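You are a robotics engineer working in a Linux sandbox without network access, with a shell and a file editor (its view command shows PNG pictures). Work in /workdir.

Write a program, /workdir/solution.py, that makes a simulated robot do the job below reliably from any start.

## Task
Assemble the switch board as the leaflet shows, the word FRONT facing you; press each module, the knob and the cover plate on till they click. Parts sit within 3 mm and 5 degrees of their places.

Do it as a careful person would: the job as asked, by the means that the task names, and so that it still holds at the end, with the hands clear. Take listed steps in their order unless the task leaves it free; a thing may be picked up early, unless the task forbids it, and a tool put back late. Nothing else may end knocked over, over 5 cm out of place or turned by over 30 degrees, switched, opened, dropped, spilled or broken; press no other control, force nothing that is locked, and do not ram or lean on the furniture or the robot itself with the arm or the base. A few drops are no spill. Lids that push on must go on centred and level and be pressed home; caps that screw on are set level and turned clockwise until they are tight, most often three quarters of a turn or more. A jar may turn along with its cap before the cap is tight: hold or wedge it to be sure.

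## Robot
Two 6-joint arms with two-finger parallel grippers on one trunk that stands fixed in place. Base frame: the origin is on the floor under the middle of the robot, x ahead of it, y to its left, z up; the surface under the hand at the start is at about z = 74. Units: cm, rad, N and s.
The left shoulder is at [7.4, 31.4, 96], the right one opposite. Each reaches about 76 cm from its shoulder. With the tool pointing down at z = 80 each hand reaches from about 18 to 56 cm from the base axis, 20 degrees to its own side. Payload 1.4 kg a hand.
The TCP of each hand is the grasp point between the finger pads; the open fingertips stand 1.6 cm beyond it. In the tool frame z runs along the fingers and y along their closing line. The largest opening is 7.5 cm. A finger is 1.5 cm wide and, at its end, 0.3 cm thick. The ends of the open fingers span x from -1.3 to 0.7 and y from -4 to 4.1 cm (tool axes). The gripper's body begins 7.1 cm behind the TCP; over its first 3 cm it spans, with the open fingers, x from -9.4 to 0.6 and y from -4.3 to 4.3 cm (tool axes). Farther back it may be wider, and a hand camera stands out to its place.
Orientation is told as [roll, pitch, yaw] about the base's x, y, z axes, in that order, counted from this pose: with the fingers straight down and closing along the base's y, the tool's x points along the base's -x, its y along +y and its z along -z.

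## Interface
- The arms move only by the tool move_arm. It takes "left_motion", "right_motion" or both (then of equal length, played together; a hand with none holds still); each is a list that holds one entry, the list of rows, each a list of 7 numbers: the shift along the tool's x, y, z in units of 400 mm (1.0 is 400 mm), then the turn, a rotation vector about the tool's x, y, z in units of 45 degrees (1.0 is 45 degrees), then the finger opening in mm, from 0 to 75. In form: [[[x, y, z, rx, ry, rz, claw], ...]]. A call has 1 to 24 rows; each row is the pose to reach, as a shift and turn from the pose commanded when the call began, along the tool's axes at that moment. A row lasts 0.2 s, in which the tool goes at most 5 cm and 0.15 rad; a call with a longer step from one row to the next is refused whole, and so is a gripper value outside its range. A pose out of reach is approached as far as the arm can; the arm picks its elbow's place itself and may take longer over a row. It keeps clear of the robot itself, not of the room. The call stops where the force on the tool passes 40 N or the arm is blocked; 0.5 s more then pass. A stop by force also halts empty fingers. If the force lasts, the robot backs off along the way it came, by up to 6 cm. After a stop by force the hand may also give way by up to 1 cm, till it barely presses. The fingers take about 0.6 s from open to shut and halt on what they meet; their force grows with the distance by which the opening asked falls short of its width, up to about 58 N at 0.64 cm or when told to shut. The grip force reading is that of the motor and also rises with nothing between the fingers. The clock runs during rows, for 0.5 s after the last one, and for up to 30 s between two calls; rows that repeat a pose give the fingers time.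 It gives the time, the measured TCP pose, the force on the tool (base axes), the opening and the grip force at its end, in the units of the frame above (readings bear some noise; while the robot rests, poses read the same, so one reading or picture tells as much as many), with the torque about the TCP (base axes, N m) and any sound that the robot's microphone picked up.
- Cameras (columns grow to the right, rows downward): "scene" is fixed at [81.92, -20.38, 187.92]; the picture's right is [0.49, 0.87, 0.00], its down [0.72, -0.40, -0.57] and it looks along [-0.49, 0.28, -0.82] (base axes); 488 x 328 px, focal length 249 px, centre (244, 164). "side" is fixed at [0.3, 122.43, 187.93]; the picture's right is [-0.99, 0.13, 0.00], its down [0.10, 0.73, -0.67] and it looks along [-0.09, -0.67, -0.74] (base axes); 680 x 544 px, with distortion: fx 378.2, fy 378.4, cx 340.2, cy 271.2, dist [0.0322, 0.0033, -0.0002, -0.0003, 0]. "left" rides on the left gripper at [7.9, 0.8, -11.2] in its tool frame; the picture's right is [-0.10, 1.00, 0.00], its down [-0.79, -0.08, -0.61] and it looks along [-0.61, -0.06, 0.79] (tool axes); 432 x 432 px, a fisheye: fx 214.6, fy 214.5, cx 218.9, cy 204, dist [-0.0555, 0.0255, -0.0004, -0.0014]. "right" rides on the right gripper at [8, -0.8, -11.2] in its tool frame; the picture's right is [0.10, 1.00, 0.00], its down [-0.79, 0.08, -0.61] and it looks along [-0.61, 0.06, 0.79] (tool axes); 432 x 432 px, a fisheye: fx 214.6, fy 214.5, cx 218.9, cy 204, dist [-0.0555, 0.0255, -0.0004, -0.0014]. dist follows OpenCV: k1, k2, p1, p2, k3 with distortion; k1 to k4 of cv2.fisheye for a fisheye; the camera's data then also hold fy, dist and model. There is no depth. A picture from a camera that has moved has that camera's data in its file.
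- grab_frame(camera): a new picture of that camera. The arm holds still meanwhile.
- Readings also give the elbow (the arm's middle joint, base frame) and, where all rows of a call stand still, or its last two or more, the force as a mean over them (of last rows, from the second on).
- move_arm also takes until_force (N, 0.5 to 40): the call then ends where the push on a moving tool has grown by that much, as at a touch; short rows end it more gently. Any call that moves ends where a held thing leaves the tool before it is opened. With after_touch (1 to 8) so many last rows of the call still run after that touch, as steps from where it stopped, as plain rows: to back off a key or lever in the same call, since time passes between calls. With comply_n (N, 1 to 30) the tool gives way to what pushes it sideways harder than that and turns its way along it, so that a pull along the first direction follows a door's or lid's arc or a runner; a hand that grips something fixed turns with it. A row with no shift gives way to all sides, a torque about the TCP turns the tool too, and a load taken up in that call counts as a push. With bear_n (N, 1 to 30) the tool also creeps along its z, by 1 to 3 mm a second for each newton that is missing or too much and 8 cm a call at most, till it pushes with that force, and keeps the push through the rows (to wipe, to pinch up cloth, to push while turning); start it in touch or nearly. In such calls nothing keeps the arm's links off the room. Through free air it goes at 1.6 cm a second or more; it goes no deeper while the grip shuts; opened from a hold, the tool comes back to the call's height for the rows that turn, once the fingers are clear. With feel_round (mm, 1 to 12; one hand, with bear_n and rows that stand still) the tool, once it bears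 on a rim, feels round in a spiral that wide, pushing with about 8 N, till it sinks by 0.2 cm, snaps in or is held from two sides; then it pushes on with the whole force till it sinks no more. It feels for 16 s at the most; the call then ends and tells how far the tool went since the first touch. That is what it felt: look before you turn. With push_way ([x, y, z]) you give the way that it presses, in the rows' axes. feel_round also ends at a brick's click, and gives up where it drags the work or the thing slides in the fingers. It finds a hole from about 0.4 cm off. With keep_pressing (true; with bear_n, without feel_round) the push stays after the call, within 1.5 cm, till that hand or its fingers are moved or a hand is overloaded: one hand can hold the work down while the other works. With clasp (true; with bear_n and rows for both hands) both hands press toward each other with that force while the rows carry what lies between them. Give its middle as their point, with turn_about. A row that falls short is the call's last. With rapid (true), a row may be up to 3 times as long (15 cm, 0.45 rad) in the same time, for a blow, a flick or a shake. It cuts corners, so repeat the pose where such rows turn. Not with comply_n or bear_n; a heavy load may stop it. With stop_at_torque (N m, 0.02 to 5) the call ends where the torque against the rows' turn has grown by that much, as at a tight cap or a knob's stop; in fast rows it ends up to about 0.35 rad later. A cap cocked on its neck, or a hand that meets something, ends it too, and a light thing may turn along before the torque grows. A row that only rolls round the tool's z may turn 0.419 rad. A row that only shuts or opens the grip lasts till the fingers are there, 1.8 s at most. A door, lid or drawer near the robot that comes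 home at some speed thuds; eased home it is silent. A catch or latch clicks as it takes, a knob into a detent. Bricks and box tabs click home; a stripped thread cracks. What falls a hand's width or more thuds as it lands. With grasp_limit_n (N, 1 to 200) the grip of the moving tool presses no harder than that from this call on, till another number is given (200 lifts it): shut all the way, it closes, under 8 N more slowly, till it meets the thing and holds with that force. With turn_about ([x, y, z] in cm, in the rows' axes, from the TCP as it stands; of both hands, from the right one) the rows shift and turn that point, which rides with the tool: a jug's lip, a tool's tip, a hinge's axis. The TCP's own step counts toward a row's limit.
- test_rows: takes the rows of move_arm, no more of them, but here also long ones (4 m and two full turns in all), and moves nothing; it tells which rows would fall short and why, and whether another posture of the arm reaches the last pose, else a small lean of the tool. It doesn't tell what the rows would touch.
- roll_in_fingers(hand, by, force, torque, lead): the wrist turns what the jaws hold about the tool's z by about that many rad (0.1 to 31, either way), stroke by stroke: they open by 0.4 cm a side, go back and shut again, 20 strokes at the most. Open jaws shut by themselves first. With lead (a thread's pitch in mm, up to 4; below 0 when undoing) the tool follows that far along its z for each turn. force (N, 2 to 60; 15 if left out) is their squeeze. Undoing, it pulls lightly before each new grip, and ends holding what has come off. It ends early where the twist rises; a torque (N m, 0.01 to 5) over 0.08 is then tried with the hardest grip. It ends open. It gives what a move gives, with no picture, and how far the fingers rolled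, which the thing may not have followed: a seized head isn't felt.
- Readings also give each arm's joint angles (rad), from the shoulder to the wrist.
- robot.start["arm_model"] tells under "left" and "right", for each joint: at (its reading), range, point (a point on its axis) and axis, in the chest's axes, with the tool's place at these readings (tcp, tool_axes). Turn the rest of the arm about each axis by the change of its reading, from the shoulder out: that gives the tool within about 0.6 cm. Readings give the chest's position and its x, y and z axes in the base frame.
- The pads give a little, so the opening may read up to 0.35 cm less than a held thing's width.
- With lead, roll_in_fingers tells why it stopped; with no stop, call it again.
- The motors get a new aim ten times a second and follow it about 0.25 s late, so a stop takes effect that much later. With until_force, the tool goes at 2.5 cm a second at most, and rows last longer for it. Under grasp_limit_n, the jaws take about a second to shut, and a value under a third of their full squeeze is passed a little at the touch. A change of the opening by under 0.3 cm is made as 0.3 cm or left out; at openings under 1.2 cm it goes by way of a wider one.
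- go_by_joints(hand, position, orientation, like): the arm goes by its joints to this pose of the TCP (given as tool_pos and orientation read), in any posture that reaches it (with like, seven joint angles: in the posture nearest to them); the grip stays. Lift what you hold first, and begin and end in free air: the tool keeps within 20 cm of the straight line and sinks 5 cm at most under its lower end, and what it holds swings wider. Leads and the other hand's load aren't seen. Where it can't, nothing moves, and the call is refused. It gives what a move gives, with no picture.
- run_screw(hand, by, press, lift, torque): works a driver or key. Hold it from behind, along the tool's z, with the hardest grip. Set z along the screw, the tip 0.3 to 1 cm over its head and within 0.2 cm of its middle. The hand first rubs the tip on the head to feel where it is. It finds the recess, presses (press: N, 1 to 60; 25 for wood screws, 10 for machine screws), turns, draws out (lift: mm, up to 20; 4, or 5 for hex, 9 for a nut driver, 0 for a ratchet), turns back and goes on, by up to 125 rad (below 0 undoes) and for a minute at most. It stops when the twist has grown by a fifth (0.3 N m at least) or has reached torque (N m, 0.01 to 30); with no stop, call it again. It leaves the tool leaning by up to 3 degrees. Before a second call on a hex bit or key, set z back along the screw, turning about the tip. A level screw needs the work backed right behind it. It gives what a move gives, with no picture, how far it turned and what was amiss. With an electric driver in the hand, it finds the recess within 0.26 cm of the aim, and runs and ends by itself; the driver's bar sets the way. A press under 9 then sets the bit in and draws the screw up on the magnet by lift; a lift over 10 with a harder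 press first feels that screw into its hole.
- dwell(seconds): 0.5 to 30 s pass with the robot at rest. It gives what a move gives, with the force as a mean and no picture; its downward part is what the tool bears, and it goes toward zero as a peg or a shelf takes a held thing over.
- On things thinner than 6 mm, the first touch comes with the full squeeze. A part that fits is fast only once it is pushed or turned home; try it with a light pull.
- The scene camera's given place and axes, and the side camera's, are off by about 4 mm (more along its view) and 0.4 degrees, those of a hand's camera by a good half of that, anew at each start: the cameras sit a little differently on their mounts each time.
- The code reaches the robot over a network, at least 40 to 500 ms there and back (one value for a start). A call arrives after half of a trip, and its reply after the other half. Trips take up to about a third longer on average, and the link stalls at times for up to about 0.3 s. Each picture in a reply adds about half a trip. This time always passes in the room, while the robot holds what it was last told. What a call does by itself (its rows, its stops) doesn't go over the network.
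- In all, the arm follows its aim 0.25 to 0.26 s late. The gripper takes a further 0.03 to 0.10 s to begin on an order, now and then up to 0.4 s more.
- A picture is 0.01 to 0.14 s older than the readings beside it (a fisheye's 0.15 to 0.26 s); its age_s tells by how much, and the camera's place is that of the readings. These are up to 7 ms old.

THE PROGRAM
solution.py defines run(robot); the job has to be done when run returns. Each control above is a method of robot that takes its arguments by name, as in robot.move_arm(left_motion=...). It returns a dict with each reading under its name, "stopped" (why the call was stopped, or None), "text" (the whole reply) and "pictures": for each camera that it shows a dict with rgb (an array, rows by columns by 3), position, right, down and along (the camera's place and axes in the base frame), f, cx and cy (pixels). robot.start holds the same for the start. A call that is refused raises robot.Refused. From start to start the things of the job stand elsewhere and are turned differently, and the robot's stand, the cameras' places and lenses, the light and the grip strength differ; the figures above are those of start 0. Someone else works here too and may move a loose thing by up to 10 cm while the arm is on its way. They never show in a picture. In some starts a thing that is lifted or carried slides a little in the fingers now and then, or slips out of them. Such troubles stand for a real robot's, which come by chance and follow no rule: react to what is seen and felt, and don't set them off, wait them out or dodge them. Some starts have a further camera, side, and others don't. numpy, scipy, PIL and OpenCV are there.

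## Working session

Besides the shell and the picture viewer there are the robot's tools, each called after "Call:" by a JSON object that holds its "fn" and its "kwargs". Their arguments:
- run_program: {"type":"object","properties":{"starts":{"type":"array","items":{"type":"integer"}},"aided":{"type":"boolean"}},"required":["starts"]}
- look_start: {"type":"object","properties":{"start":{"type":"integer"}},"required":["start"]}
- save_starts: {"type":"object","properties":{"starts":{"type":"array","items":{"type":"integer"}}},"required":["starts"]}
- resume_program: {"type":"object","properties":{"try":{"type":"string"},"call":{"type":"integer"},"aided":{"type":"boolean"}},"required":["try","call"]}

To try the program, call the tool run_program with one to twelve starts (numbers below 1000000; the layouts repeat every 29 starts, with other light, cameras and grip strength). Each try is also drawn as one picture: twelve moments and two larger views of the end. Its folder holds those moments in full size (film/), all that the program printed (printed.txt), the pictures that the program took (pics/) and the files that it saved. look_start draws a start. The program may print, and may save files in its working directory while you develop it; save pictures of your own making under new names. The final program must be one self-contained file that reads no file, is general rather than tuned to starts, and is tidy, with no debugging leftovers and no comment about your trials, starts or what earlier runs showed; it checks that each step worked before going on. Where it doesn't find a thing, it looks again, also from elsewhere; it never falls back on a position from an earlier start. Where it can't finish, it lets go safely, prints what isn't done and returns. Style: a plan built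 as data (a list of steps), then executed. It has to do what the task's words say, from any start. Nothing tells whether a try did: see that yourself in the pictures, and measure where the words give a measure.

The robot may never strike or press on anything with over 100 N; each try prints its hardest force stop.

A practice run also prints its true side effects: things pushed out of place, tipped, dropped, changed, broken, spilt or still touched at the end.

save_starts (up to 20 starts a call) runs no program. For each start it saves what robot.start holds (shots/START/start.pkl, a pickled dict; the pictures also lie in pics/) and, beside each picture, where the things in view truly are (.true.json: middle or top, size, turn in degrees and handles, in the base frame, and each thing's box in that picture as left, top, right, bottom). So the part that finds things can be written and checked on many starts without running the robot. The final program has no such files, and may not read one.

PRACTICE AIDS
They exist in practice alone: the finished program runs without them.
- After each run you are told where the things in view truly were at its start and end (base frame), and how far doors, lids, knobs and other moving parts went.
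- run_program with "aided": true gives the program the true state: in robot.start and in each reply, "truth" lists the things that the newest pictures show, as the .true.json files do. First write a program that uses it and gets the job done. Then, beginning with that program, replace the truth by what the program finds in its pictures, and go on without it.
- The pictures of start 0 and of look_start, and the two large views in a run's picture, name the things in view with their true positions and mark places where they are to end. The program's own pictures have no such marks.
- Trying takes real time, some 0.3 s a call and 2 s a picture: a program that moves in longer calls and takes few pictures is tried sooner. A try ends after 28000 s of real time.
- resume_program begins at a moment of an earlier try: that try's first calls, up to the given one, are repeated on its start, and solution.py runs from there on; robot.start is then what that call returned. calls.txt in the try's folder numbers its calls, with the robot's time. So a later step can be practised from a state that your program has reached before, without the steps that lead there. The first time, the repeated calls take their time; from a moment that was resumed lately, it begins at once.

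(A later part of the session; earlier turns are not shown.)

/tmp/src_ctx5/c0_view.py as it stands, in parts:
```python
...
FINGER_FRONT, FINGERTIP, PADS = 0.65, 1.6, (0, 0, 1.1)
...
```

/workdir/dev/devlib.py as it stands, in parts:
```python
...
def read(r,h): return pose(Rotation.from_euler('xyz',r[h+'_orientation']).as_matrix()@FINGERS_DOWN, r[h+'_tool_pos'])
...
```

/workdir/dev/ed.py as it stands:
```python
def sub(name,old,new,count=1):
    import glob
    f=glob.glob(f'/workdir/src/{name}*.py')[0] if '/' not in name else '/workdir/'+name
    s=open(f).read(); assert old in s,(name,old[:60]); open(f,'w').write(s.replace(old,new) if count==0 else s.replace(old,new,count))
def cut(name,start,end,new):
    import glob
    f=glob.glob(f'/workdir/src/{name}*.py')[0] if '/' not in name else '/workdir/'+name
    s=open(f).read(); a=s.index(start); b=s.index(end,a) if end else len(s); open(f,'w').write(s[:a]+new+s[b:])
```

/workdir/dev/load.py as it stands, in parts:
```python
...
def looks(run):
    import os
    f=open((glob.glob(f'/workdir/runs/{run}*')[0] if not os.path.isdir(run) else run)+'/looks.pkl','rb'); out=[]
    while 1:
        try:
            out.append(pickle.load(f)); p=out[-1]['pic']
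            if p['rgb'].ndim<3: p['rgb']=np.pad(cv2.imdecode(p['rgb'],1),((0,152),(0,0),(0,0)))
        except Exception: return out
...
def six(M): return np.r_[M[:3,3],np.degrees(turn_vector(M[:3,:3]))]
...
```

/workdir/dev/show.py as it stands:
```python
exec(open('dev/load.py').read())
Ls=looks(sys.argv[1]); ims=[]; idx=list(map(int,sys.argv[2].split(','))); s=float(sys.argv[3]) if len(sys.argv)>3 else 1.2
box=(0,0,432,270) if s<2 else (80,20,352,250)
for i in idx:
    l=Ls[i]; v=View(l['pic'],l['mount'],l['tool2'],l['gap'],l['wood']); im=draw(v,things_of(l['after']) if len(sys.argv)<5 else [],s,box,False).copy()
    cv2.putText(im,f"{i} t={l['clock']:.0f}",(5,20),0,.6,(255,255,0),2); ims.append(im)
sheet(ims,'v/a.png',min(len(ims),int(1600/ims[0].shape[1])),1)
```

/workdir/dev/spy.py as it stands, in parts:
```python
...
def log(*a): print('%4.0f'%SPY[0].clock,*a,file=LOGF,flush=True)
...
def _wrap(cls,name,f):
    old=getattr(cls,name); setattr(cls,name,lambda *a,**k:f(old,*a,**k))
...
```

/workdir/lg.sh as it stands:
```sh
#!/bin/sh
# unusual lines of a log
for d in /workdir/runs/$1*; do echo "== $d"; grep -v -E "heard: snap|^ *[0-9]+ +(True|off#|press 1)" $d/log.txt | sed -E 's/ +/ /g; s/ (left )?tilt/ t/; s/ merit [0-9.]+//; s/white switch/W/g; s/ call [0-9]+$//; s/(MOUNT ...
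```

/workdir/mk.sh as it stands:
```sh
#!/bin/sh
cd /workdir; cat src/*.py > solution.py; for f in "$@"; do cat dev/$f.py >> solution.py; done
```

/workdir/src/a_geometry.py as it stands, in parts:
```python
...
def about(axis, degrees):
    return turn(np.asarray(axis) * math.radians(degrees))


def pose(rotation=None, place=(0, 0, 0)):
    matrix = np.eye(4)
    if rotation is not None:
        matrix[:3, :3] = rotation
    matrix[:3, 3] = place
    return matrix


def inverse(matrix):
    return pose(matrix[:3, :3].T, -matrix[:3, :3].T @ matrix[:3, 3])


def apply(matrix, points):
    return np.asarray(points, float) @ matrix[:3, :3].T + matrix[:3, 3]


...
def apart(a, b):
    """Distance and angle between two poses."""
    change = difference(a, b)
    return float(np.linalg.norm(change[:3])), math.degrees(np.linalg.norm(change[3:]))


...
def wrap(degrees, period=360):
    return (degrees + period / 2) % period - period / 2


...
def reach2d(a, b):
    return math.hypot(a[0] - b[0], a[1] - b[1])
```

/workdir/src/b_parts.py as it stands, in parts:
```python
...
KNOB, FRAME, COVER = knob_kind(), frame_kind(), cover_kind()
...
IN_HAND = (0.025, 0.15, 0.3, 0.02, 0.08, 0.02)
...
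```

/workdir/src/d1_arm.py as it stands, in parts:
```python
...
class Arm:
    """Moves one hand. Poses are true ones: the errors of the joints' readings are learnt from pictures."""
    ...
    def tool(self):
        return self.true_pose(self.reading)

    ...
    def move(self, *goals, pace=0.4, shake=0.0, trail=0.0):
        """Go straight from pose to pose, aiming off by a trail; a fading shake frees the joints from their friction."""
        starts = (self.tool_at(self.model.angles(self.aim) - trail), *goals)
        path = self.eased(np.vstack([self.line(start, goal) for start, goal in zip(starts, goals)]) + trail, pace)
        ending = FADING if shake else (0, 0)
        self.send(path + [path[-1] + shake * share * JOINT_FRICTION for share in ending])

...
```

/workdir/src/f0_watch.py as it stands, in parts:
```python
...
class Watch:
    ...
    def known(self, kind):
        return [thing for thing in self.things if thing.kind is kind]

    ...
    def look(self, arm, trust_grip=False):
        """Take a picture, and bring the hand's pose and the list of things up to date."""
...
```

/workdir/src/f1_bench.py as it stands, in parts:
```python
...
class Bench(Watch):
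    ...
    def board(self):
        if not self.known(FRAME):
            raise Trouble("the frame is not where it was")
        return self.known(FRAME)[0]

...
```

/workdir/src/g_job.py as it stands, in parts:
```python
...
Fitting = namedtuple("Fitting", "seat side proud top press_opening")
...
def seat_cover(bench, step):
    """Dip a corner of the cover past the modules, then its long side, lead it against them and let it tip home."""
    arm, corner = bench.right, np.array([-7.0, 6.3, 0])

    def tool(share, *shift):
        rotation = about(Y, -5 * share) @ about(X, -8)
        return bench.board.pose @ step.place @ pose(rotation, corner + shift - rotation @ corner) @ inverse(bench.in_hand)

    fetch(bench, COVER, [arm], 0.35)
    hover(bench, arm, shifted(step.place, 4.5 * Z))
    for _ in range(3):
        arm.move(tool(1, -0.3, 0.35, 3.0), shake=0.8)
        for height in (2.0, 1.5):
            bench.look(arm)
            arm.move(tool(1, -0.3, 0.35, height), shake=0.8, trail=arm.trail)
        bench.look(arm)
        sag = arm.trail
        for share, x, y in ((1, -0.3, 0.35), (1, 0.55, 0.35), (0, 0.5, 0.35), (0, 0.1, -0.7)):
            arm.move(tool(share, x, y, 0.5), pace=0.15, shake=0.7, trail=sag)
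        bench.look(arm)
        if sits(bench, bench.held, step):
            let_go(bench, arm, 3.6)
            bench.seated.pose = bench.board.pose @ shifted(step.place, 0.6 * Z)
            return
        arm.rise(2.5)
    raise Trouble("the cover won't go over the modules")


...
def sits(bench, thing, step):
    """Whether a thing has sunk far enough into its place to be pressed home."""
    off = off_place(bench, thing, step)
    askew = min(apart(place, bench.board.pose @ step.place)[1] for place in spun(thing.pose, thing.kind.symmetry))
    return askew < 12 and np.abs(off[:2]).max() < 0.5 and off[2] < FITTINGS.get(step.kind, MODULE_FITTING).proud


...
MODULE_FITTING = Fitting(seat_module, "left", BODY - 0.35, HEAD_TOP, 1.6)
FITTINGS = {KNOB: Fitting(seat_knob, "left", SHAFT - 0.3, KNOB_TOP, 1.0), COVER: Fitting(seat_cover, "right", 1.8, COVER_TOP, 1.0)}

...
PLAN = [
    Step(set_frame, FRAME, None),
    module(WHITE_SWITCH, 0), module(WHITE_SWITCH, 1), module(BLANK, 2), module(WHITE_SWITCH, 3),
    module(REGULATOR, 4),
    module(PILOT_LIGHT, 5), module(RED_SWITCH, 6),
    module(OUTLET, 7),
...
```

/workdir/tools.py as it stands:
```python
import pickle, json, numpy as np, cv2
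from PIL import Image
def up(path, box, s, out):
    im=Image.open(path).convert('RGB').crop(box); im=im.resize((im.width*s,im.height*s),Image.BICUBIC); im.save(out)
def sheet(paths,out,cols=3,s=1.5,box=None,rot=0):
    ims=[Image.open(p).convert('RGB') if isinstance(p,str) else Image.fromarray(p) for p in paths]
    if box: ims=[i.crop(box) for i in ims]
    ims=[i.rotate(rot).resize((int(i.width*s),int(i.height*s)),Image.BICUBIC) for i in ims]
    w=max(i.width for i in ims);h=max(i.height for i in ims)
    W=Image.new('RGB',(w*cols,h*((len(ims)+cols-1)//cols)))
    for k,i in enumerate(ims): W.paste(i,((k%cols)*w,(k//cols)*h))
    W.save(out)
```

```bash
cd /workdir && cat > dev/trays.py <<'E'
exec(open('dev/load.py').read())
for run in sorted(glob.glob('/workdir/runs/'+sys.argv[1]+'*')):
    Ls=looks(run); last={}
    for i,l in enumerate(Ls):
        for n,p,s,so in l['after']:
            if 'tray' in n or (n=='frame' and so):
                if n in last:
                    d=apart(p,last[n])
                    if d[0]>1.0 or d[1]>3: print(run[-12:],n,'#%d t=%.0f'%(i,l['clock']),'%.1f cm %.0f deg'%d); last[n]=p
                else: last[n]=p
E
python3 dev/trays.py 035
```

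```text
035_start203 cover tray #12 t=88 0.5 cm 4 deg
035_start203 module tray #213 t=1211 0.5 cm 3 deg
035_start203 frame #213 t=1211 0.1 cm 5 deg
035_start217 module tray #44 t=253 0.4 cm 3 deg
035_start217 cover tray #178 t=1013 1.1 cm 1 deg
035_start217 module tray #206 t=1174 1.4 cm 3 deg
035_start217 module tray #210 t=1192 0.4 cm 4 deg
035_start217 module tray #211 t=1201 0.4 cm 5 deg
035_start217 module tray #226 t=1290 0.7 cm 4 deg
035_start218 cover tray #10 t=77 0.6 cm 3 deg
035_start219 module tray #5 t=38 0.4 cm 3 deg
035_start241 cover tray #10 t=66 1.1 cm 1 deg
035_start241 cover tray #42 t=270 1.0 cm 1 deg
035_start241 module tray #57 t=344 0.7 cm 3 deg
035_start241 frame #164 t=930 1.0 cm 1 deg
035_start241 frame #240 t=1430 1.3 cm 1 deg
035_start242 module tray #7 t=43 0.1 cm 4 deg
035_start242 module tray #20 t=106 0.3 cm 3 deg
035_start242 module tray #158 t=873 1.2 cm 1 deg
035_start242 cover tray #168 t=945 1.2 cm 1 deg
035_start242 module tray #191 t=1069 1.1 cm 0 deg
```

```bash
cd /workdir && for s in 219 241 216; do echo == $s; awk '/pick\? cover/{f=1} f' runs/035_start$s/log.txt | sed -E 's/ +/ /g; s/ merit [0-9.]+//' | cut -c1-150; done; echo; awk '$1>1120 && $1<1260' runs/035_start217/log.txt | sed -E 's/ +/ /g' | cut -c1-170
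```

```text
== 219
1130 pick? cover [ 58.6 -33.2 76.6] up [-0. -0. 1.] right tilt 0 w 2.88 open 5.1 last #210 call 634
1156 True 2.93 [ 0.13 0.05 -0.25 0.27 0.47 0.3 ]
1192 off#219 [ 0.32 -0.56 1.83 -7.3 -0.48 0.15]
1220 off#223 [ 0.28 -0.36 1.73 -6.24 -0.57 0.21]
1226 off#223 [-0. 0. 0.6 0. 0. 0. ]
1240 call 685 stopped in row 5 (right hand): the arm was blocked (hand on something outside); the commanded pose is now the measured one ['stopped in 
1240 TROUBLE the right arm was stopped short
1242 press 0 7 [ 0.16 0.21 -1.32 -0.58 0.5 0.12]
1244 TROUBLE the cover did not click
1244 RECOVER #225 call 688
1246 off#224 [ 0.01 -0.19 1.12 0.49 -0.04 -0.47]
1334 off#229 [-0.28 -0.02 1.18 -4.98 -0.08 0.83]
1348 call 728 stopped in row 4 (right hand): the arm was blocked (hand on something outside); the commanded pose is now the measured one ['stopped in 
1348 TROUBLE the right arm was stopped short
1350 press 0 7 [ 0.21 0.12 -0.96 -0.21 0.45 0.01]
1352 TROUBLE the cover did not click
1352 RECOVER #231 call 731
1354 off#230 [-0.2 0.03 1.03 -5.1 0.22 0.91]
1354 pick? cover [31.3 6.4 79.5] up [-0. -0.1 1. ] right tilt 5 w 2.41 open 4.6 [ 34. -28.] #231 call 732
1374 True 2.46 [ 0.03 0.06 0.3 -0.59 -0.58 -0.81]
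1388 pick? cover [ 34.1 -27.9 74.4] up [ 0. -0. 1.] right tilt -0 w 2.88 open 5.1 last #238 call 753
1403 True 2.93 [-0.09 -0.02 -0.02 0.17 -0.19 -0.2 ]
1438 off#246 [ 0.17 0.01 1.61 -7.99 0.59 0.31]
1444 off#246 [-0. 0. 0.6 0. 0. 0. ]
1456 call 785 None ['heard: snap'] [-0.6, 0.3, 28.5]
1459 press 1 5 [ 0.09 0.13 -0.31 0.02 0.32 0.09]
1461 MOUNT cover [-0. 0. 0.6 0. 0. 0. ] board [ 31.56 6.64 -91.59] #247 call 787
1468 END cpu 89
== 241
1145 pick? cover [ 58.3 -24.5 76.6] up [-0. -0. 1.] right tilt -10 w 2.41 open 4.6 [ 34. -28.] #207 call 619
1172 True 2.48 [-0.2 -0.11 -0.26 0.36 -0.17 -0.29]
1186 pick? cover [ 34.2 -27.9 74.4] up [-0. -0. 1.] right tilt -0 w 2.88 open 5.1 last #214 call 640
1203 True 2.88 [ 0.07 -0.01 -0.03 -1.61 -0.64 0.12]
1239 off#222 [ 0.26 0.11 1.73 -7.27 0. 0.62]
1246 off#222 [-0. 0. 0.6 0. 0. 0. ]
1261 call 674 stopped in row 4 (right hand): the arm was blocked (hand on something outside); the commanded pose is now the measured one ['stopped in 
1261 TROUBLE the right arm was stopped short
1263 press 0 7 [ 0.08 0.16 -0.33 -0.27 0.33 0.23]
1265 TROUBLE the cover did not click
1265 RECOVER #224 call 677
1267 off#223 [ 0.08 -0.16 0.74 -1.47 1.57 0.05]
1358 off#228 [ 0.13 0.05 0.86 -2.4 4.81 0.35]
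1372 call 717 stopped in row 4 (right hand): the arm was blocked (hand on something outside); the commanded pose is now the measured one ['stopped in 
1372 TROUBLE the right arm was stopped short
1374 press 0 7 [ 0.24 0.18 0.18 -0.56 0.57 0.24]
1376 TROUBLE the cover did not click
1376 RECOVER #230 call 720
1378 off#229 [ 0.09 0.07 0.67 -3.19 3.44 0.3 ]
1378 pick? cover [30.9 6.6 79.1] up [-0.1 -0.1 1. ] right tilt -3 w 2.41 open 3.0 [ 34. -28.] #230 call 721
1401 False 3.0 
1401 pick? cover [30.9 6.8 78.6] up [-0. 0. 1.] right tilt 1 w 2.88 open 3.5 last #235 call 734
1422 False 3.52 
1422 pick? cover [31.3 6.6 78.4] up [ 0. -0. 1.] right tilt 0 w 2.41 open 4.6 [ 34. -28.] #240 call 746
1445 False 4.64 
1445 pick? cover [31.6 6.9 78.5] up [-0. -0. 1.] right tilt 9 w 2.41 open 3.8 [ 34. -28.] #245 call 759
1471 False 3.8 
1471 pick? cover [31.3 6.8 78.4] up [0. 0. 1.] right tilt -30 w 2.41 open 3.3 [ 34. -28.] #250 call 772
1490 False 3.28 
1490 pick? cover [31.3 7. 78.8] up [-0. 0. 1.] right tilt 3 w 2.41 open 3.0 [ 33.62 -28. ] #255 call 784
1509 False 3.0 
1509 pick? cover [31.4 7.1 78.1] up [0.1 0. 1. ] right tilt -4 w 2.88 open 3.5 last #260 call 796
1532 False 3.52 
1532 pick? cover [31.6 7.2 78.4] up [-0. -0. 1.] right tilt 12 w 2.41 open 3.0 [ 33.62 -28. ] #265 call 809
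1553 False 3.0 
1553 TROUBLE the cover could not be got hold of
1553 RECOVER #270 call 821
1556 off#269 [-0.15 0.18 0.28 -0.12 -3.43 0.05]
1564 off#270 [-0.06 0.14 0.06 -1.38 -0.02 -0.06]
1574 call 830 None ['heard: snap'] [1.4, 1.8, 26.1]
1577 press 1 4 [ 0. 0.09 0.24 -0.17 -0.11 -0.09]
1579 MOUNT cover [-0.06 0.14 0.06 -1.38 -0.02 -0.06] board [ 31.89 7.26 -93.18] #271 call 832
1587 END cpu 83
== 216
1048 pick? cover [ 53.3 -31.9 76.6] up [-0. -0. 1.] right tilt 0 w 2.88 open 5.1 last #167 call 517
1074 True 2.92 [ 0.09 -0.01 -0.38 -0.13 0.08 0.08]
1112 off#175 [ 0.27 -0.28 1.85 -7.26 -0.17 0.04]
1144 off#179 [ 0.52 -0.12 1.85 -7.86 -0.65 0.08]
1176 off#183 [ 0.48 -0.18 1.86 -7.61 -0.33 0.21]
1178 TROUBLE the cover won't go over the modules
1178 RECOVER #184 call 567
1194 pick? cover [ 53.1 -31.4 76.7] up [-0. -0. 1.] right tilt 0 w 2.88 open 5.1 last #186 call 575
1208 True 2.95 [-0.1 -0.05 -0.05 -0.49 0.05 -0.05]
1246 off#194 [ 0.28 -0.08 1.58 -7.55 0.28 0.24]
1253 off#194 [0. 0. 0.6 0. 0. 0. ]
1265 call 606 None ['heard: snap'] [0.1, 1.5, 25.0]
1268 press 1 4 [ 0.08 0.21 -0.23 -0.35 0.05 0.04]
1270 MOUNT cover [0. 0. 0.6 0. 0. 0. ] board [ 31.56 7.05 -91.84] #195 call 608
1278 END cpu 58

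1125 off#199 [ 0.01 -0.01 1.44 -0.82 0.06 -0.31]
1132 off#199 [ 0.06 -0. 1.46 -0.83 -0.16 -0.2 ]
1141 call 596 None ['heard: snap'] [0.7, -1.7, 19.3]
1143 press 1 3 [-0.03 0.21 0.01 -0.33 -0.18 -0.05]
1145 MOUNT blank [ 0.06 -0. 1.46 -0.83 -0.16 -0.2 ] board [ 30.37 6.35 -88.16] #200 call 598
1145 pick? knob [61.7 14.6 75.2] up [ 0. -0. 1.] left tilt -30 w 2.7 open 4.9 merit 10.5 [32.1 30. ] #201 call 599
1165 look#204 hand 0.1 0.5 -knob[61. 14.] +knob[66. 17.]
1165 False 4.92 
1165 pick? knob [65.7 16.8 75.3] up [ 0. -0. 1.] left tilt -40 w 2.7 open 4.9 merit 10.3 [32.08 30. ] #205 call 610
1185 True 2.62 [ 0.33 0.07 0.23 0.06 -0.4 -0.1 ]
1201 pick? knob [31.5 30.9 74.9] up [-0. 0. 1.] left tilt 0 w 2.7 open 4.9 merit 6.2 last #212 call 629
1215 True 2.58 [ 0.04 0.03 -0.02 0.06 2.87 -0. ]
1232 off#219 [-0.06 0.03 0.02 0.17 -0.07 -0.08]
1239 off#219 [-0.03 0.04 0.06 0.28 -0.22 -0.02]
1248 call 654 None ['heard: snap'] [-1.3, 1.6, 20.9]
1250 press 1 3 [ 0.17 -0.16 0.21 0.36 0.25 -0.01]
1252 MOUNT knob [-0.03 0.04 0.06 0.28 -0.22 -0.02] board [ 30.38 6.37 -88.54] #220 call 656
1252 pick? cover [ 51.8 -27.8 76.6] up [ 0. -0. 1.] right tilt -0 w 2.88 open 5.1 merit 6.3 last #221 call 657
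```

```bash
cd /workdir && cat dev/x1.py dev/cov.py; cat > dev/cov2.py <<'E'
exec(open('dev/load.py').read())
for run in sys.argv[1:]:
  for d in sorted(glob.glob('/workdir/runs/'+run+'*')):
    Ls=looks(d); print(d[-12:])
    for i,l in enumerate(Ls):
        T={n:(p,s) for n,p,s,so in l['after']}
        if 'cover' in T and 'frame' in T and T['cover'][1]==IN_HAND:
            M=inverse(T['frame'][0]@PLAN[-1].place)@T['cover'][0]
            if abs(M[0,3])<2 and abs(M[1,3])<2:
                c=np.array([-7,6.3,0]); tip=apply(inverse(T['cover'][0])@l['tool2'],(0,0,FINGERTIP))
                print('  #%d'%i,'corner',(apply(M,c)-c).round(2),'rot',six(M)[3:].round(1),'tip',tip.round(2))
E
python3 dev/cov2.py 035 | cut -c1-110
```

```text
RUN,LOOK=open('/workdir/dev/which').read().split()[:2]
def run(robot):
    robot=Spy(robot); B=restore(robot,RUN,int(LOOK))
    for t in B.known(KNOB): B.mount(t,PLAN[-2].place)
    for arm in (B.left,B.right): arm.aim_is_sure=False
    step=PLAN[-1]
    for k in range(4):
        try:
            seat_cover(B,step); B.busy.rise(2); B.look(B.busy); B.look(B.busy); log('LIES'); off_place(B,B.seated,step); tr=SPY[0].truth
            if tr: log([(t['name'][:5],t['middle']) for t in tr if 'cover plate' in t['name'] or 'frame' in t['name']])
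        except Trouble: B.recover()
        break
    print(carry_out(B,step))
exec(open('dev/load.py').read())
np.set_printoptions(suppress=True,precision=2,linewidth=200)
Ls=looks(sys.argv[1]); a,b=map(int,sys.argv[2].split(','))
for i in range(a,min(b+1,len(Ls))):
    l=Ls[i]; T={t.kind:t for t in things_of(l['after'])}; Tb={t.kind:t for t in things_of(l['before'])}
    if COVER not in T or FRAME not in T: continue
    P=T[FRAME].pose@PLAN[-1].place; Pb=Tb[FRAME].pose@PLAN[-1].place; v=view_of(l)
    print(i,'%.0f'%l['clock'],'cover',six(inverse(P)@T[COVER].pose),'board',six(T[FRAME].pose)[[0,1,2,5]],'tool',six(inverse(P)@l['tool2']@pose(FINGERS_DOWN)),'pred',six(inverse(Pb)@l['tool']@pose(FINGERS_DOWN))[:3],'sup',support(v,[T[COVER],T[FRAME]])[1])
035_start203
  #213 corner [-1.03 -0.21  4.09] rot [ 0.9 -0.2  3.2] tip [-0.01  0.03 -0.05]
  #214 corner [-0.35  0.71  2.54] rot [-8.4 -4.5 -0.2] tip [-0.01 -0.01 -0.02]
  #215 corner [-0.2   0.42  1.93] rot [-8.7 -5.1 -0.5] tip [-0.01 -0.03 -0.02]
  #216 corner [-0.09  0.2   1.68] rot [-8.4 -5.3 -0.7] tip [-0.02 -0.03 -0.03]
  #217 corner [ 0.25 -0.06  0.78] rot [-7.1 -0.1 -0. ] tip [-0.01 -0.03 -0.02]
035_start216
  #171 corner [-0.45 -0.03  4.12] rot [ 0.5  0.6 -0.3] tip [-0.    0.02 -0.25]
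  #172 corner [-0.5   0.7   2.76] rot [-7.2 -3.5 -0. ] tip [-0.    0.04 -0.21]
  #173 corner [-0.    0.54  1.98] rot [-8.3 -5.4 -0.5] tip [-0.    0.   -0.23]
  #174 corner [-0.06  0.13  1.66] rot [-7.9 -5.3 -0.4] tip [-0.01  0.03 -0.22]
  #175 corner [ 0.27 -0.33  1.03] rot [-7.3 -0.2  0. ] tip [-0.01  0.04 -0.23]
  #176 corner [-0.32  0.5   2.96] rot [-7.3 -4.3 -0.4] tip [-0.01  0.06 -0.21]
  #177 corner [-0.16  0.34  1.94] rot [-7.7 -5.2 -0.4] tip [-0.02  0.07 -0.21]
  #178 corner [-0.24  0.25  1.57] rot [-7.8 -4.8 -0.3] tip [-0.02  0.08 -0.21]
  #179 corner [ 0.52 -0.19  0.91] rot [-7.9 -0.7  0.1] tip [-0.02  0.03 -0.21]
  #180 corner [-0.33  0.58  2.9 ] rot [-7.3 -3.8 -0.5] tip [-0.02  0.06 -0.21]
  #181 corner [-0.13  0.4   2.08] rot [-7.6 -5.1 -0.3] tip [-0.03  0.07 -0.21]
  #182 corner [-0.14  0.38  1.59] rot [-7.8 -5.1 -0.3] tip [-0.03  0.07 -0.22]
  #183 corner [ 0.46 -0.26  0.99] rot [-7.6 -0.3  0.2] tip [-0.02  0.04 -0.22]
  #190 corner [-0.04 -0.34  4.05] rot [ 0.4 -0.1  0. ] tip [-0.18  0.01  0.01]
  #191 corner [-0.39  0.67  2.74] rot [-7.7 -3.2  0.2] tip [-0.18  0.04  0.08]
  #192 corner [-0.14  0.45  1.92] rot [-8.  -5.7 -0.7] tip [-0.18  0.04  0.08]
  #193 corner [-0.05  0.27  1.49] rot [-7.5 -5.5 -0.4] tip [-0.19  0.08  0.09]
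  #194 corner [ 0.25 -0.16  0.79] rot [-7.5  0.3  0.2] tip [-0.18  0.04  0.09]
035_start217
  #225 corner [ 0.24 -0.03  3.94] rot [ 1.1  0.6 -1. ] tip [0.02 0.06 0.13]
  #226 corner [-0.65  0.67  2.68] rot [-7.5 -4.6  0.1] tip [0.02 0.05 0.14]
  #227 corner [-0.17  0.23  2.1 ] rot [-8.2 -4.9 -0.7] tip [0.02 0.08 0.18]
  #228 corner [-0.23  0.21  1.25] rot [-8.3 -5.5 -0.3] tip [0.02 0.1  0.19]
  #229 corner [ 0.1  -0.11  0.56] rot [-7.1  0.3 -0.2] tip [0.02 0.09 0.17]
035_start218
  #195 corner [-0.82 -0.07  4.1 ] rot [ 1.  -0.2  1.8] tip [-0.08  0.02  0.08]
  #196 corner [-0.53  0.66  2.74] rot [-7.2 -4.3 -0. ] tip [-0.08  0.08  0.13]
  #197 corner [-0.47  0.45  1.95] rot [-8.2 -4.6 -0.4] tip [-0.09  0.08  0.13]
  #198 corner [-0.36  0.31  1.44] rot [-8.1 -4.9 -0.5] tip [-0.09  0.09  0.13]
  #199 corner [ 0.01 -0.11  0.51] rot [-7.4  0.3 -0.1] tip [-0.1   0.05  0.12]
035_start219
  #215 corner [-0.35 -0.34  3.89] rot [1.2 0.2 0.8] tip [ 0.06 -0.   -0.17]
  #216 corner [-0.5   0.78  2.72] rot [-7.6 -4.   0.3] tip [ 0.06 -0.05 -0.17]
  #217 corner [-0.12  0.5   1.66] rot [-8.8 -5.7 -0.5] tip [ 0.05 -0.06 -0.16]
  #218 corner [-0.03  0.32  1.77] rot [-8.1 -5.3 -0.4] tip [ 0.05 -0.06 -0.16]
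  #219 corner [ 0.31 -0.63  0.97] rot [-7.3 -0.5  0.2] tip [ 0.06 -0.06 -0.17]
  #220 corner [-0.41  0.63  2.77] rot [-7.6 -4.4 -0.4] tip [ 0.06 -0.06 -0.16]
  #221 corner [-0.15  0.39  2.  ] rot [-8.1 -4.7 -0.3] tip [ 0.05 -0.06 -0.16]
  #222 corner [-0.    0.36  1.58] rot [-8.1 -5.6 -0.2] tip [ 0.05 -0.07 -0.16]
  #223 corner [ 0.26 -0.42  0.97] rot [-6.2 -0.6  0.2] tip [ 0.06  0.   -0.17]
  #235 corner [-0.4   0.15  4.3 ] rot [ 0.3 -4.4  0.4] tip [ 8.26 -3.94  0.6 ]
  #242 corner [ 0.21 -0.09  4.24] rot [-0.2  0.3 -0.5] tip [-0.18  0.01  0.1 ]
  #243 corner [-0.46  0.65  2.69] rot [-7.3 -3.9  0.2] tip [-0.18  0.02  0.16]
  #244 corner [-0.11  0.37  2.1 ] rot [-7.5 -6.2 -0.1] tip [-0.19  0.03  0.07]
  #245 corner [-0.22  0.48  1.38] rot [-7.7 -4.9 -0.7] tip [-0.2   0.02  0.12]
  #246 corner [ 0.14 -0.09  0.81] rot [-8.   0.6  0.3] tip [-0.19  0.03  0.21]
035_start241
  #218 corner [ 0.09 -0.26  4.24] rot [ 1.3  1.3 -0.4] tip [-0.05  0.07  0.05]
  #219 corner [-0.36  0.7   2.82] rot [-7.3 -5.4  0.3] tip [-0.07  0.05 -0.01]
  #220 corner [-0.24  0.35  1.94] rot [-8.1 -5.1 -0.1] tip [-0.1   0.03 -0.04]
  #221 corner [-0.15  0.43  1.43] rot [-8.  -4.7 -0.4] tip [-0.11  0.03 -0.05]
  #222 corner [ 0.2  -0.02  0.94] rot [-7.3  0.   0.6] tip [-0.11  0.01 -0.03]
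035_start242
  #188 corner [-0.56 -0.23  4.09] rot [ 0.5 -0.4  0.5] tip [-0.2   0.01 -0.08]
  #189 corner [-0.56  0.57  2.55] rot [-8.1 -4.3  0. ] tip [-0.19 -0.01 -0.06]
  #190 corner [-0.31  0.4   1.83] rot [-8.4 -5.4 -0.8] tip [-0.19 -0.03 -0.06]
  #191 corner [-0.24  0.25  1.44] rot [-8.2 -5.3 -0.1] tip [-0.19 -0.03 -0.05]
  #192 corner [ 0.09 -0.07  0.72] rot [-6.6  0.3 -0. ] tip [-0.19 -0.01 -0.05]
035_start244
  #235 corner [-0.34 -0.34  4.11] rot [0.4 0.2 0.8] tip [-0.01 -0.    0.04]
  #236 corner [-0.41  0.65  2.48] rot [-7.5 -4.2 -0.1] tip [0.01 0.03 0.09]
  #237 corner [0.01 0.42 2.25] rot [-8.1 -5.3 -0.5] tip [0.01 0.04 0.08]
  #238 corner [-0.07  0.29  1.57] rot [-8.2 -5.1 -0.4] tip [0.02 0.05 0.09]
  #239 corner [ 0.36 -0.13  0.74] rot [-7.4 -0.1 -0.1] tip [0.03 0.02 0.08]
```

```bash
cd /workdir && python3 - <<'E'
exec(open('/workdir/dev/ed.py').read())
sub('g_job','about(Y, -5 * share) @ about(X, -8)','about(Y, -5 * share) @ about(X, -12)')
sub('g_job','''            arm.move(tool(share, x, y, 0.5), pace=0.15, shake=0.7, trail=sag)
        bench.look(arm)
        if sits(bench, bench.held, step):
''','''            arm.move(tool(share, x, y, 0.35), pace=0.15, shake=0.7, trail=sag)
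        bench.look(arm)
        off = apply(inverse(bench.board.pose @ step.place) @ bench.held.pose, corner) - corner
        if np.less(np.abs(off), (0.45, 0.35, 0.85)).all():
''')
sub('g_job','Fitting(seat_cover, "right", 1.8,','Fitting(seat_cover, "right", 1.5,')
E
echo "035_start216 166 12-12 0:0:-9" > dev/which; ./mk.sh spy resume x3
```

```text
(no output)
```

Call:
{"fn": "resume_program", "kwargs": {"try": "035_start216", "call": 517}}

```text
start 216: the program ran to its end; ended at 1156 s after 43 calls; force stops 0; side effects: none; picture: runs/036_start216/film.png
truly, at the start (base frame, cm): switch board frame middle [46.9, -7.0, 76.0], turned -95.0 degrees; white switch module middle [53.0, 26.7, 76.1], turned -90.0 degrees; white switch module middle [44.8, 32.6, 76.1], turned -90.0 degrees; black blank module middle [43.1, 22.0, 75.4], turned 163.0 degrees; white switch module middle [53.1, 14.7, 76.1], turned -90.0 degrees; fan regulator module middle [60.7, 29.0, 76.5], turned -1.0 degrees; green pilot light module middle [44.9, 14.6, 76.0], turned -90.0 degrees; red switch module middle [53.1, 20.7, 76.1], turned -90.0 degrees; three-pin outlet module middle [61.7, 21.5, 76.0], turned -63.0 degrees; white switch module middle [44.8, 26.6, 76.1], turned -90.0 degrees; black blank module middle [51.0, 33.8, 75.4], turned 146.0 degrees; round fan knob middle [61.3, 14.7, 75.2], turned -90.0 degrees; brown cover plate middle [53.1, -31.4, 76.6], turned -94.0 degrees; yellow t-shirt middle [40.4, 71.7, 76.8], its own corners (two of the hem, then the upper outer ends) [[38.1, 66.6, 74.1], [32.6, 76.8, 74.2], [32.2, 76.1, 74.2], [45.1, 69.3, 74.1]], the middle of its top edge [46.2, 76.5, 74.5], 19% lying open; cover tray middle [53.1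, -31.4, 75.1], turned -94.0 degrees; module tray middle [53.1, 23.7, 74.7], turned -90.0 degrees
truly, at the end (base frame, cm): switch board frame middle [31.0, 7.3, 76.0], turned -91.0 degrees; white switch module middle [35.0, 12.9, 77.6], turned 89.0 degrees; white switch module middle [27.1, 4.0, 77.6], turned 89.0 degrees; black blank module middle [34.9, 8.4, 77.4], turned 89.0 degrees; white switch module middle [34.9, 6.1, 77.5], turned 89.0 degrees; fan regulator module middle [34.8, 2.7, 78.0], turned -91.0 degrees; green pilot light module middle [27.2, 13.0, 77.5], turned -91.0 degrees; red switch module middle [27.3, 10.7, 77.6], turned 89.0 degrees; three-pin outlet module middle [27.2, 7.4, 77.5], turned -91.0 degrees; white switch module middle [34.9, 10.6, 77.6], turned 89.0 degrees; black blank module middle [27.1, 1.7, 77.5], turned 89.0 degrees; round fan knob middle [34.8, 2.7, 80.0], turned 168.0 degrees; brown cover plate middle [31.0, 7.3, 78.4], turned 90.0 degrees; cover tray middle [53.1, -31.4, 75.1], turned -94.0 degrees; yellow t-shirt middle [40.4, 71.7, 76.8], its own corners (two of the hem, then the upper outer ends) [[38.1, 66.6, 74.1], [32.6, 76.8, 74.2], [32.2, 76.1, 74.2], [45.1, 69.3, 74.1]], the middle of its top edge [46.2, 76.5, 74.5], 19% lying open; module tray middle [53.1, 23.7, 74.7], turned -90.0 degrees
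```

```bash
cd /workdir && echo "035_start219 209 12-12 0:0:-9" > dev/which
```

```text
(no output)
```

Call:
{"fn": "resume_program", "kwargs": {"try": "035_start219", "call": 634}}

```text
start 219: the program ran to its end; ended at 1225 s after 44 calls; force stops 0; side effects: none; picture: runs/037_start219/film.png
truly, at the start (base frame, cm): switch board frame middle [51.0, -2.6, 76.0], turned 1.0 degrees; white switch module middle [57.8, 24.8, 76.1], turned -90.0 degrees; white switch module middle [47.9, 29.8, 75.5], turned -98.0 degrees; black blank module middle [49.6, 18.8, 76.0], turned -90.0 degrees; white switch module middle [56.5, 10.7, 75.5], turned 83.0 degrees; fan regulator module middle [56.7, 19.5, 76.5], turned -176.0 degrees; green pilot light module middle [48.2, 10.4, 75.4], turned -87.0 degrees; red switch module middle [55.6, 40.1, 75.1], turned 67.0 degrees; three-pin outlet module middle [64.4, 23.3, 76.0], turned -169.0 degrees; white switch module middle [49.6, 24.8, 76.1], turned -90.0 degrees; black blank module middle [54.9, 30.2, 75.4], turned -27.0 degrees; round fan knob middle [65.8, 17.5, 75.2], turned 20.0 degrees; brown cover plate middle [58.2, -32.6, 76.6], turned -86.0 degrees; yellow t-shirt middle [45.4, 71.7, 76.8], its own corners (two of the hem, then the upper outer ends) [[43.1, 66.6, 74.1], [37.6, 76.8, 74.2], [37.2, 76.1, 74.2], [50.1, 69.3, 74.1]], the middle of its top edge [51.2, 76.5, 74.5], 19% lying open; cover tray middle [58.2, -32.6, 75.1], turned -86.0 degrees
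truly, at the end (base frame, cm): switch board frame middle [31.2, 6.8, 76.0], turned -91.0 degrees; white switch module middle [35.0, 5.6, 77.6], turned 89.0 degrees; white switch module middle [35.1, 10.1, 77.6], turned 89.0 degrees; black blank module middle [35.0, 7.9, 77.5], turned -91.0 degrees; white switch module middle [27.2, 3.5, 77.6], turned 89.0 degrees; fan regulator module middle [34.9, 2.2, 78.0], turned 89.0 degrees; green pilot light module middle [27.4, 12.5, 77.4], turned 89.0 degrees; red switch module middle [27.4, 10.2, 77.6], turned 89.0 degrees; three-pin outlet module middle [27.3, 6.9, 77.5], turned -91.0 degrees; white switch module middle [35.1, 12.4, 77.6], turned -91.0 degrees; black blank module middle [27.2, 1.2, 77.5], turned 89.0 degrees; round fan knob middle [34.9, 2.2, 80.0], turned -85.0 degrees; brown cover plate middle [31.2, 6.8, 78.4], turned -92.0 degrees; yellow t-shirt middle [45.4, 71.7, 76.8], its own corners (two of the hem, then the upper outer ends) [[43.1, 66.6, 74.1], [37.6, 76.8, 74.2], [37.2, 76.1, 74.2], [50.1, 69.3, 74.1]], the middle of its top edge [51.2, 76.5, 74.5], 19% lying open; cover tray middle [58.2, -32.6, 75.1], turned -86.0 degrees; module tray middle [57.7, 21.7, 74.7], turned -90.0 degrees
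```

```bash
cd /workdir && echo "035_start241 206 12-12 0:0:-9" > dev/which
```

```text
(no output)
```

Call:
{"fn": "resume_program", "kwargs": {"try": "035_start241", "call": 619}}

```text
start 241: the program ran to its end; ended at 1544 s after 193 calls; force stops 0; side effects: none; picture: runs/038_start241/film.png
truly, at the start (base frame, cm): switch board frame middle [55.2, 1.0, 76.0], turned -86.0 degrees; white switch module middle [57.2, 28.5, 76.1], turned -89.0 degrees; white switch module middle [48.8, 34.3, 76.1], turned -89.0 degrees; black blank module middle [47.1, 22.7, 75.4], turned 172.0 degrees; white switch module middle [58.7, 17.8, 75.5], turned -105.0 degrees; fan regulator module middle [65.1, 36.1, 76.5], turned -159.0 degrees; green pilot light module middle [50.5, 15.0, 75.4], turned 79.0 degrees; red switch module middle [57.3, 22.5, 76.1], turned -89.0 degrees; three-pin outlet module middle [65.4, 25.2, 76.0], turned -89.0 degrees; white switch module middle [48.6, 28.9, 75.5], turned -60.0 degrees; black blank module middle [57.0, 34.5, 76.0], turned -89.0 degrees; round fan knob middle [65.6, 16.7, 75.2], turned -89.0 degrees; brown cover plate middle [57.5, -24.2, 76.6], turned -92.0 degrees; yellow t-shirt middle [45.4, 76.7, 76.8], its own corners (two of the hem, then the upper outer ends) [[43.1, 71.6, 74.1], [37.6, 81.8, 74.2], [37.2, 81.1, 74.2], [50.1, 74.3, 74.1]], the middle of its top edge [51.2, 81.5, 74.5], 19% lying open; cover tray middle [57.5, -24.2, 75.1], turned -92.0 degrees
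truly, at the end (base frame, cm): switch board frame middle [30.9, 6.6, 76.0], turned -91.0 degrees; white switch module middle [34.8, 9.9, 77.6], turned 89.0 degrees; white switch module middle [34.9, 12.2, 77.6], turned 89.0 degrees; black blank module middle [27.0, 1.1, 77.5], turned 88.0 degrees; white switch module middle [27.0, 3.3, 77.6], turned 89.0 degrees; fan regulator module middle [34.7, 2.0, 78.0], turned 89.0 degrees; green pilot light module middle [27.2, 12.3, 77.5], turned 89.0 degrees; red switch module middle [27.1, 10.1, 77.6], turned 89.0 degrees; three-pin outlet module middle [27.1, 6.7, 77.5], turned -91.0 degrees; white switch module middle [34.7, 5.4, 77.6], turned 89.0 degrees; black blank module middle [34.8, 7.7, 77.5], turned -91.0 degrees; round fan knob middle [34.7, 2.0, 80.0], turned 165.0 degrees; brown cover plate middle [33.9, -26.1, 74.4], turned 0.0 degrees; module tray middle [57.2, 25.5, 74.7], turned -89.0 degrees; cover tray middle [57.5, -24.2, 75.1], turned -92.0 degrees; yellow t-shirt middle [45.4, 76.7, 76.8], its own corners (two of the hem, then the upper outer ends) [[43.1, 71.6, 74.1], [37.6, 81.8, 74.2], [37.2, 81.1, 74.2], [50.1, 74.3, 74.1]], the middle of its top edge [51.2, 81.5, 74.5], 19% lying open
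```

```bash
cd /workdir && python3 dev/cov2.py 036 037 038 | cut -c1-110; for r in 036 037 038; do ./lg.sh $r 'TROUBLE|RESULT|MOUNT|press'; grep "press 1" runs/$r*/log.txt; done
```

```text
036_start216
  #5 corner [-0.6  -0.28  4.37] rot [ 1.5  1.2 -0.8] tip [-0.21  0.    0.05]
  #6 corner [-0.43  0.77  2.7 ] rot [-10.9  -4.4  -0.4] tip [-0.21  0.07  0.1 ]
  #7 corner [-0.09  0.4   2.13] rot [-12.2  -5.2  -0.5] tip [-0.21  0.04  0.1 ]
  #8 corner [-0.25  0.23  1.43] rot [-12.1  -4.9  -0.3] tip [-0.21  0.03  0.1 ]
  #9 corner [ 0.1  -0.18  0.54] rot [-11.2   0.5   0.4] tip [-0.22  0.03  0.09]
037_start219
  #5 corner [-0.28 -0.53  3.95] rot [0.5 0.4 1.2] tip [ 0.09 -0.03  0.06]
  #6 corner [-0.55  0.81  2.54] rot [-11.5  -4.2  -0.3] tip [ 0.09 -0.04  0.09]
  #7 corner [-0.11  0.37  2.12] rot [-11.6  -5.2  -0.3] tip [ 0.08 -0.    0.1 ]
  #8 corner [-0.09  0.38  1.75] rot [-11.7  -4.9  -0.6] tip [0.07 0.   0.07]
  #9 corner [ 0.3  -0.07  0.56] rot [-11.4   0.4  -0.1] tip [ 0.07 -0.01  0.05]
038_start241
  #11 corner [ 0.13 -0.18  4.29] rot [1.7 1.3 0.1] tip [-0.09  0.05 -0.09]
  #12 corner [-0.48  0.73  2.9 ] rot [-11.5  -4.4  -0.1] tip [-0.11  0.04 -0.09]
  #13 corner [-0.17  0.37  2.05] rot [-11.9  -4.6  -0.3] tip [-0.12  0.04 -0.1 ]
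  #14 corner [-0.29  0.33  1.31] rot [-12.3  -4.8  -0.2] tip [-0.14  0.03 -0.1 ]
  #15 corner [0.22 0.03 1.02] rot [-10.3  -0.3   0.5] tip [-0.16  0.01 -0.15]
  #16 corner [-0.29  0.52  2.85] rot [-11.7  -4.4  -0.6] tip [-0.16  0.02 -0.13]
  #17 corner [-0.25  0.26  2.  ] rot [-12.   -4.8  -0.2] tip [-0.17  0.01 -0.15]
  #18 corner [-0.31  0.39  1.46] rot [-12.1  -4.4  -0.7] tip [-0.17  0.01 -0.13]
  #19 corner [0.24 0.08 0.97] rot [-10.6  -0.3   0.3] tip [-0.17  0.   -0.15]
  #20 corner [-0.47  0.47  2.82] rot [-11.4  -4.3  -0.4] tip [-0.17  0.01 -0.13]
  #21 corner [-0.05  0.2   2.03] rot [-12.2  -4.8  -1. ] tip [-0.17  0.02 -0.13]
  #22 corner [-0.35  0.37  1.44] rot [-12.   -4.7  -0.2] tip [-0.17  0.01 -0.13]
  #23 corner [0.22 0.04 1.07] rot [-10.9   0.3   0.5] tip [-0.17 -0.   -0.14]
== /workdir/runs/036_start216
1147 MOUNT cover  [ 31.34 6.95 -91.65] #10
1147 RESULT None
1145 press 1 4 [ 0.13  0.15 -0.27 -0.25  0.37  0.06]
== /workdir/runs/037_start219
1218 MOUNT cover  [ 31.58 6.66 -92.63] #10
1218 RESULT None
1215 press 1 5 [ 0.08  0.09 -0.28 -0.02  0.14 -0.01]
== /workdir/runs/038_start241
1300 TROUBLE the cover won't go over the modules
1366 TROUBLE the cover is nowhere to be seen
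1409 TROUBLE the cover is nowhere to be seen
1452 TROUBLE the cover is nowhere to be seen
1495 TROUBLE the cover is nowhere to be seen
1538 TROUBLE the cover is nowhere to be seen
1541 RESULT the cover is nowhere to be seen
```

```bash
cd /workdir && sed -E 's/ +/ /g' runs/038*/log.txt | cut -c1-170 | head -14; python3 dev/show.py 038 14,15,24,25,26,27 1.2
```

```text
 0 pick? cover [ 58.3 -24.5 76.6] up [-0. -0. 1.] right tilt -10 w 2.41 open 4.6 merit 11.6 [ 34. -28.] #0 call 0
1173 True 2.48 [-0.1 -0.11 -0.13 0.28 -0.13 -0.88]
1188 pick? cover [ 34.1 -27.9 74.4] up [-0. 0. 1.] right tilt -0 w 2.88 open 5.1 merit 5.2 last #7 call 23
1204 True 2.88 [ 0.04 0.03 -0.14 -1.28 -0.93 -0.13]
1300 TROUBLE the cover won't go over the modules
1300 RECOVER #24 call 70
1316 pick? cover [ 33.8 -27.8 74.4] up [-0. -0. 1.] right tilt 0 w 2.88 open 5.1 merit 5.2 last #26 call 78
1329 look#29 hand 0.0 0.1 -cover[ 34. -28.]
1329 False 5.04 
1366 TROUBLE the cover is nowhere to be seen
1366 RECOVER #39 call 107
1409 TROUBLE the cover is nowhere to be seen
1409 RECOVER #48 call 128
1452 TROUBLE the cover is nowhere to be seen
```

View /workdir/v/a.png

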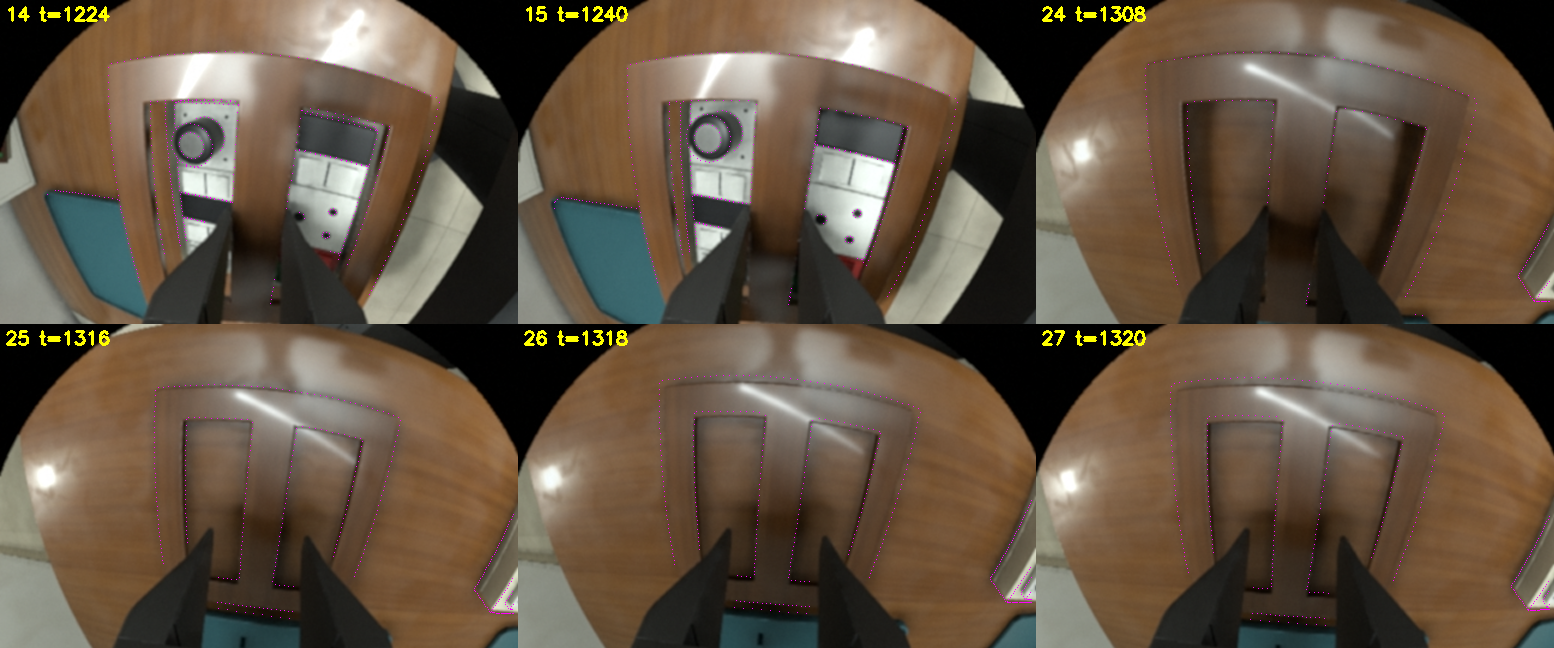

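```bash
cd /workdir && cat > dev/x5.py <<'E'

def _lk(old,B,arm,trust_grip=False):
    v=old(B,arm,trust_grip); tr=SPY[0].truth
    if tr and B.known(COVER) and B.known(FRAME):
        T={t['name']:t for t in tr}; c,f=T.get('brown cover plate'),T.get('switch board frame'); C=B.known(COVER)[0]
        if c and f and reach2d(C.middle,B.board.middle)<3:
            key='middle' if 'middle' in c else 'centre'
            d=about(Z,-f['yaw']-180)@(np.array(c[key])-f[key])-(0,0,2.4); M=inverse(B.board.pose@PLAN[-1].place)@C.pose
            log('#%d'%(SPY[0].n-1),'true',d,'yaw',wrap(c['yaw']-f['yaw'],180),'tilt',c['tilt'],c['foot_top_z'],'est',apply(M,(0,0,.4))-(0,0,.4),six(M)[3:].round(1))
    return v
_wrap(Watch,'look',_lk)
_mv=Arm.move
def _move(arm,*g,**k):
    _mv(arm,*g,**k)
    if k.get('pace')==0.15 and BB: BB[0].look(arm)
Arm.move=_move
BB=[]
_co=carry_out
def carry_out(B,s):
    BB.append(B)
    try: s.skill(B,s)
    except Trouble as t: return t
E
./mk.sh spy resume x3 x5
```

```text
(no output)
```

Call:
{"fn": "resume_program", "kwargs": {"try": "035_start241", "call": 619, "aided": true}}

```text
start 241: the program ran to its end; ended at 1277 s after 67 calls; force stops 0; side effects: none; picture: runs/039_start241/film.png
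truly, at the start (base frame, cm): switch board frame middle [55.2, 1.0, 76.0], turned -86.0 degrees; white switch module middle [57.2, 28.5, 76.1], turned -89.0 degrees; white switch module middle [48.8, 34.3, 76.1], turned -89.0 degrees; black blank module middle [47.1, 22.7, 75.4], turned 172.0 degrees; white switch module middle [58.7, 17.8, 75.5], turned -105.0 degrees; fan regulator module middle [65.1, 36.1, 76.5], turned -159.0 degrees; green pilot light module middle [50.5, 15.0, 75.4], turned 79.0 degrees; red switch module middle [57.3, 22.5, 76.1], turned -89.0 degrees; three-pin outlet module middle [65.4, 25.2, 76.0], turned -89.0 degrees; white switch module middle [48.6, 28.9, 75.5], turned -60.0 degrees; black blank module middle [57.0, 34.5, 76.0], turned -89.0 degrees; round fan knob middle [65.6, 16.7, 75.2], turned -89.0 degrees; brown cover plate middle [57.5, -24.2, 76.6], turned -92.0 degrees; yellow t-shirt middle [45.4, 76.7, 76.8], its own corners (two of the hem, then the upper outer ends) [[43.1, 71.6, 74.1], [37.6, 81.8, 74.2], [37.2, 81.1, 74.2], [50.1, 74.3, 74.1]], the middle of its top edge [51.2, 81.5, 74.5], 19% lying open; cover tray middle [57.5, -24.2, 75.1], turned -92.0 degrees
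truly, at the end (base frame, cm): switch board frame middle [30.9, 6.6, 76.0], turned -91.0 degrees; white switch module middle [34.8, 9.9, 77.6], turned 89.0 degrees; white switch module middle [34.8, 12.2, 77.6], turned 89.0 degrees; black blank module middle [27.0, 1.0, 77.5], turned 89.0 degrees; white switch module middle [27.0, 3.3, 77.6], turned 89.0 degrees; fan regulator module middle [34.7, 2.0, 78.0], turned 89.0 degrees; green pilot light module middle [27.2, 12.3, 77.5], turned 89.0 degrees; red switch module middle [27.1, 10.0, 77.6], turned 89.0 degrees; three-pin outlet module middle [27.1, 6.7, 77.5], turned -91.0 degrees; white switch module middle [34.7, 5.4, 77.6], turned 89.0 degrees; black blank module middle [34.8, 7.7, 77.5], turned -91.0 degrees; round fan knob middle [34.7, 2.0, 80.0], turned 166.0 degrees; brown cover plate middle [30.9, 6.7, 79.0], turned 89.0 degrees; module tray middle [57.2, 25.5, 74.7], turned -89.0 degrees; cover tray middle [57.6, -24.2, 75.1], turned -91.0 degrees; yellow t-shirt middle [45.4, 76.7, 76.8], its own corners (two of the hem, then the upper outer ends) [[43.1, 71.6, 74.1], [37.6, 81.8, 74.2], [37.2, 81.1, 74.2], [50.1, 74.3, 74.1]], the middle of its top edge [51.2, 81.5, 74.5], 19% lying open
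```

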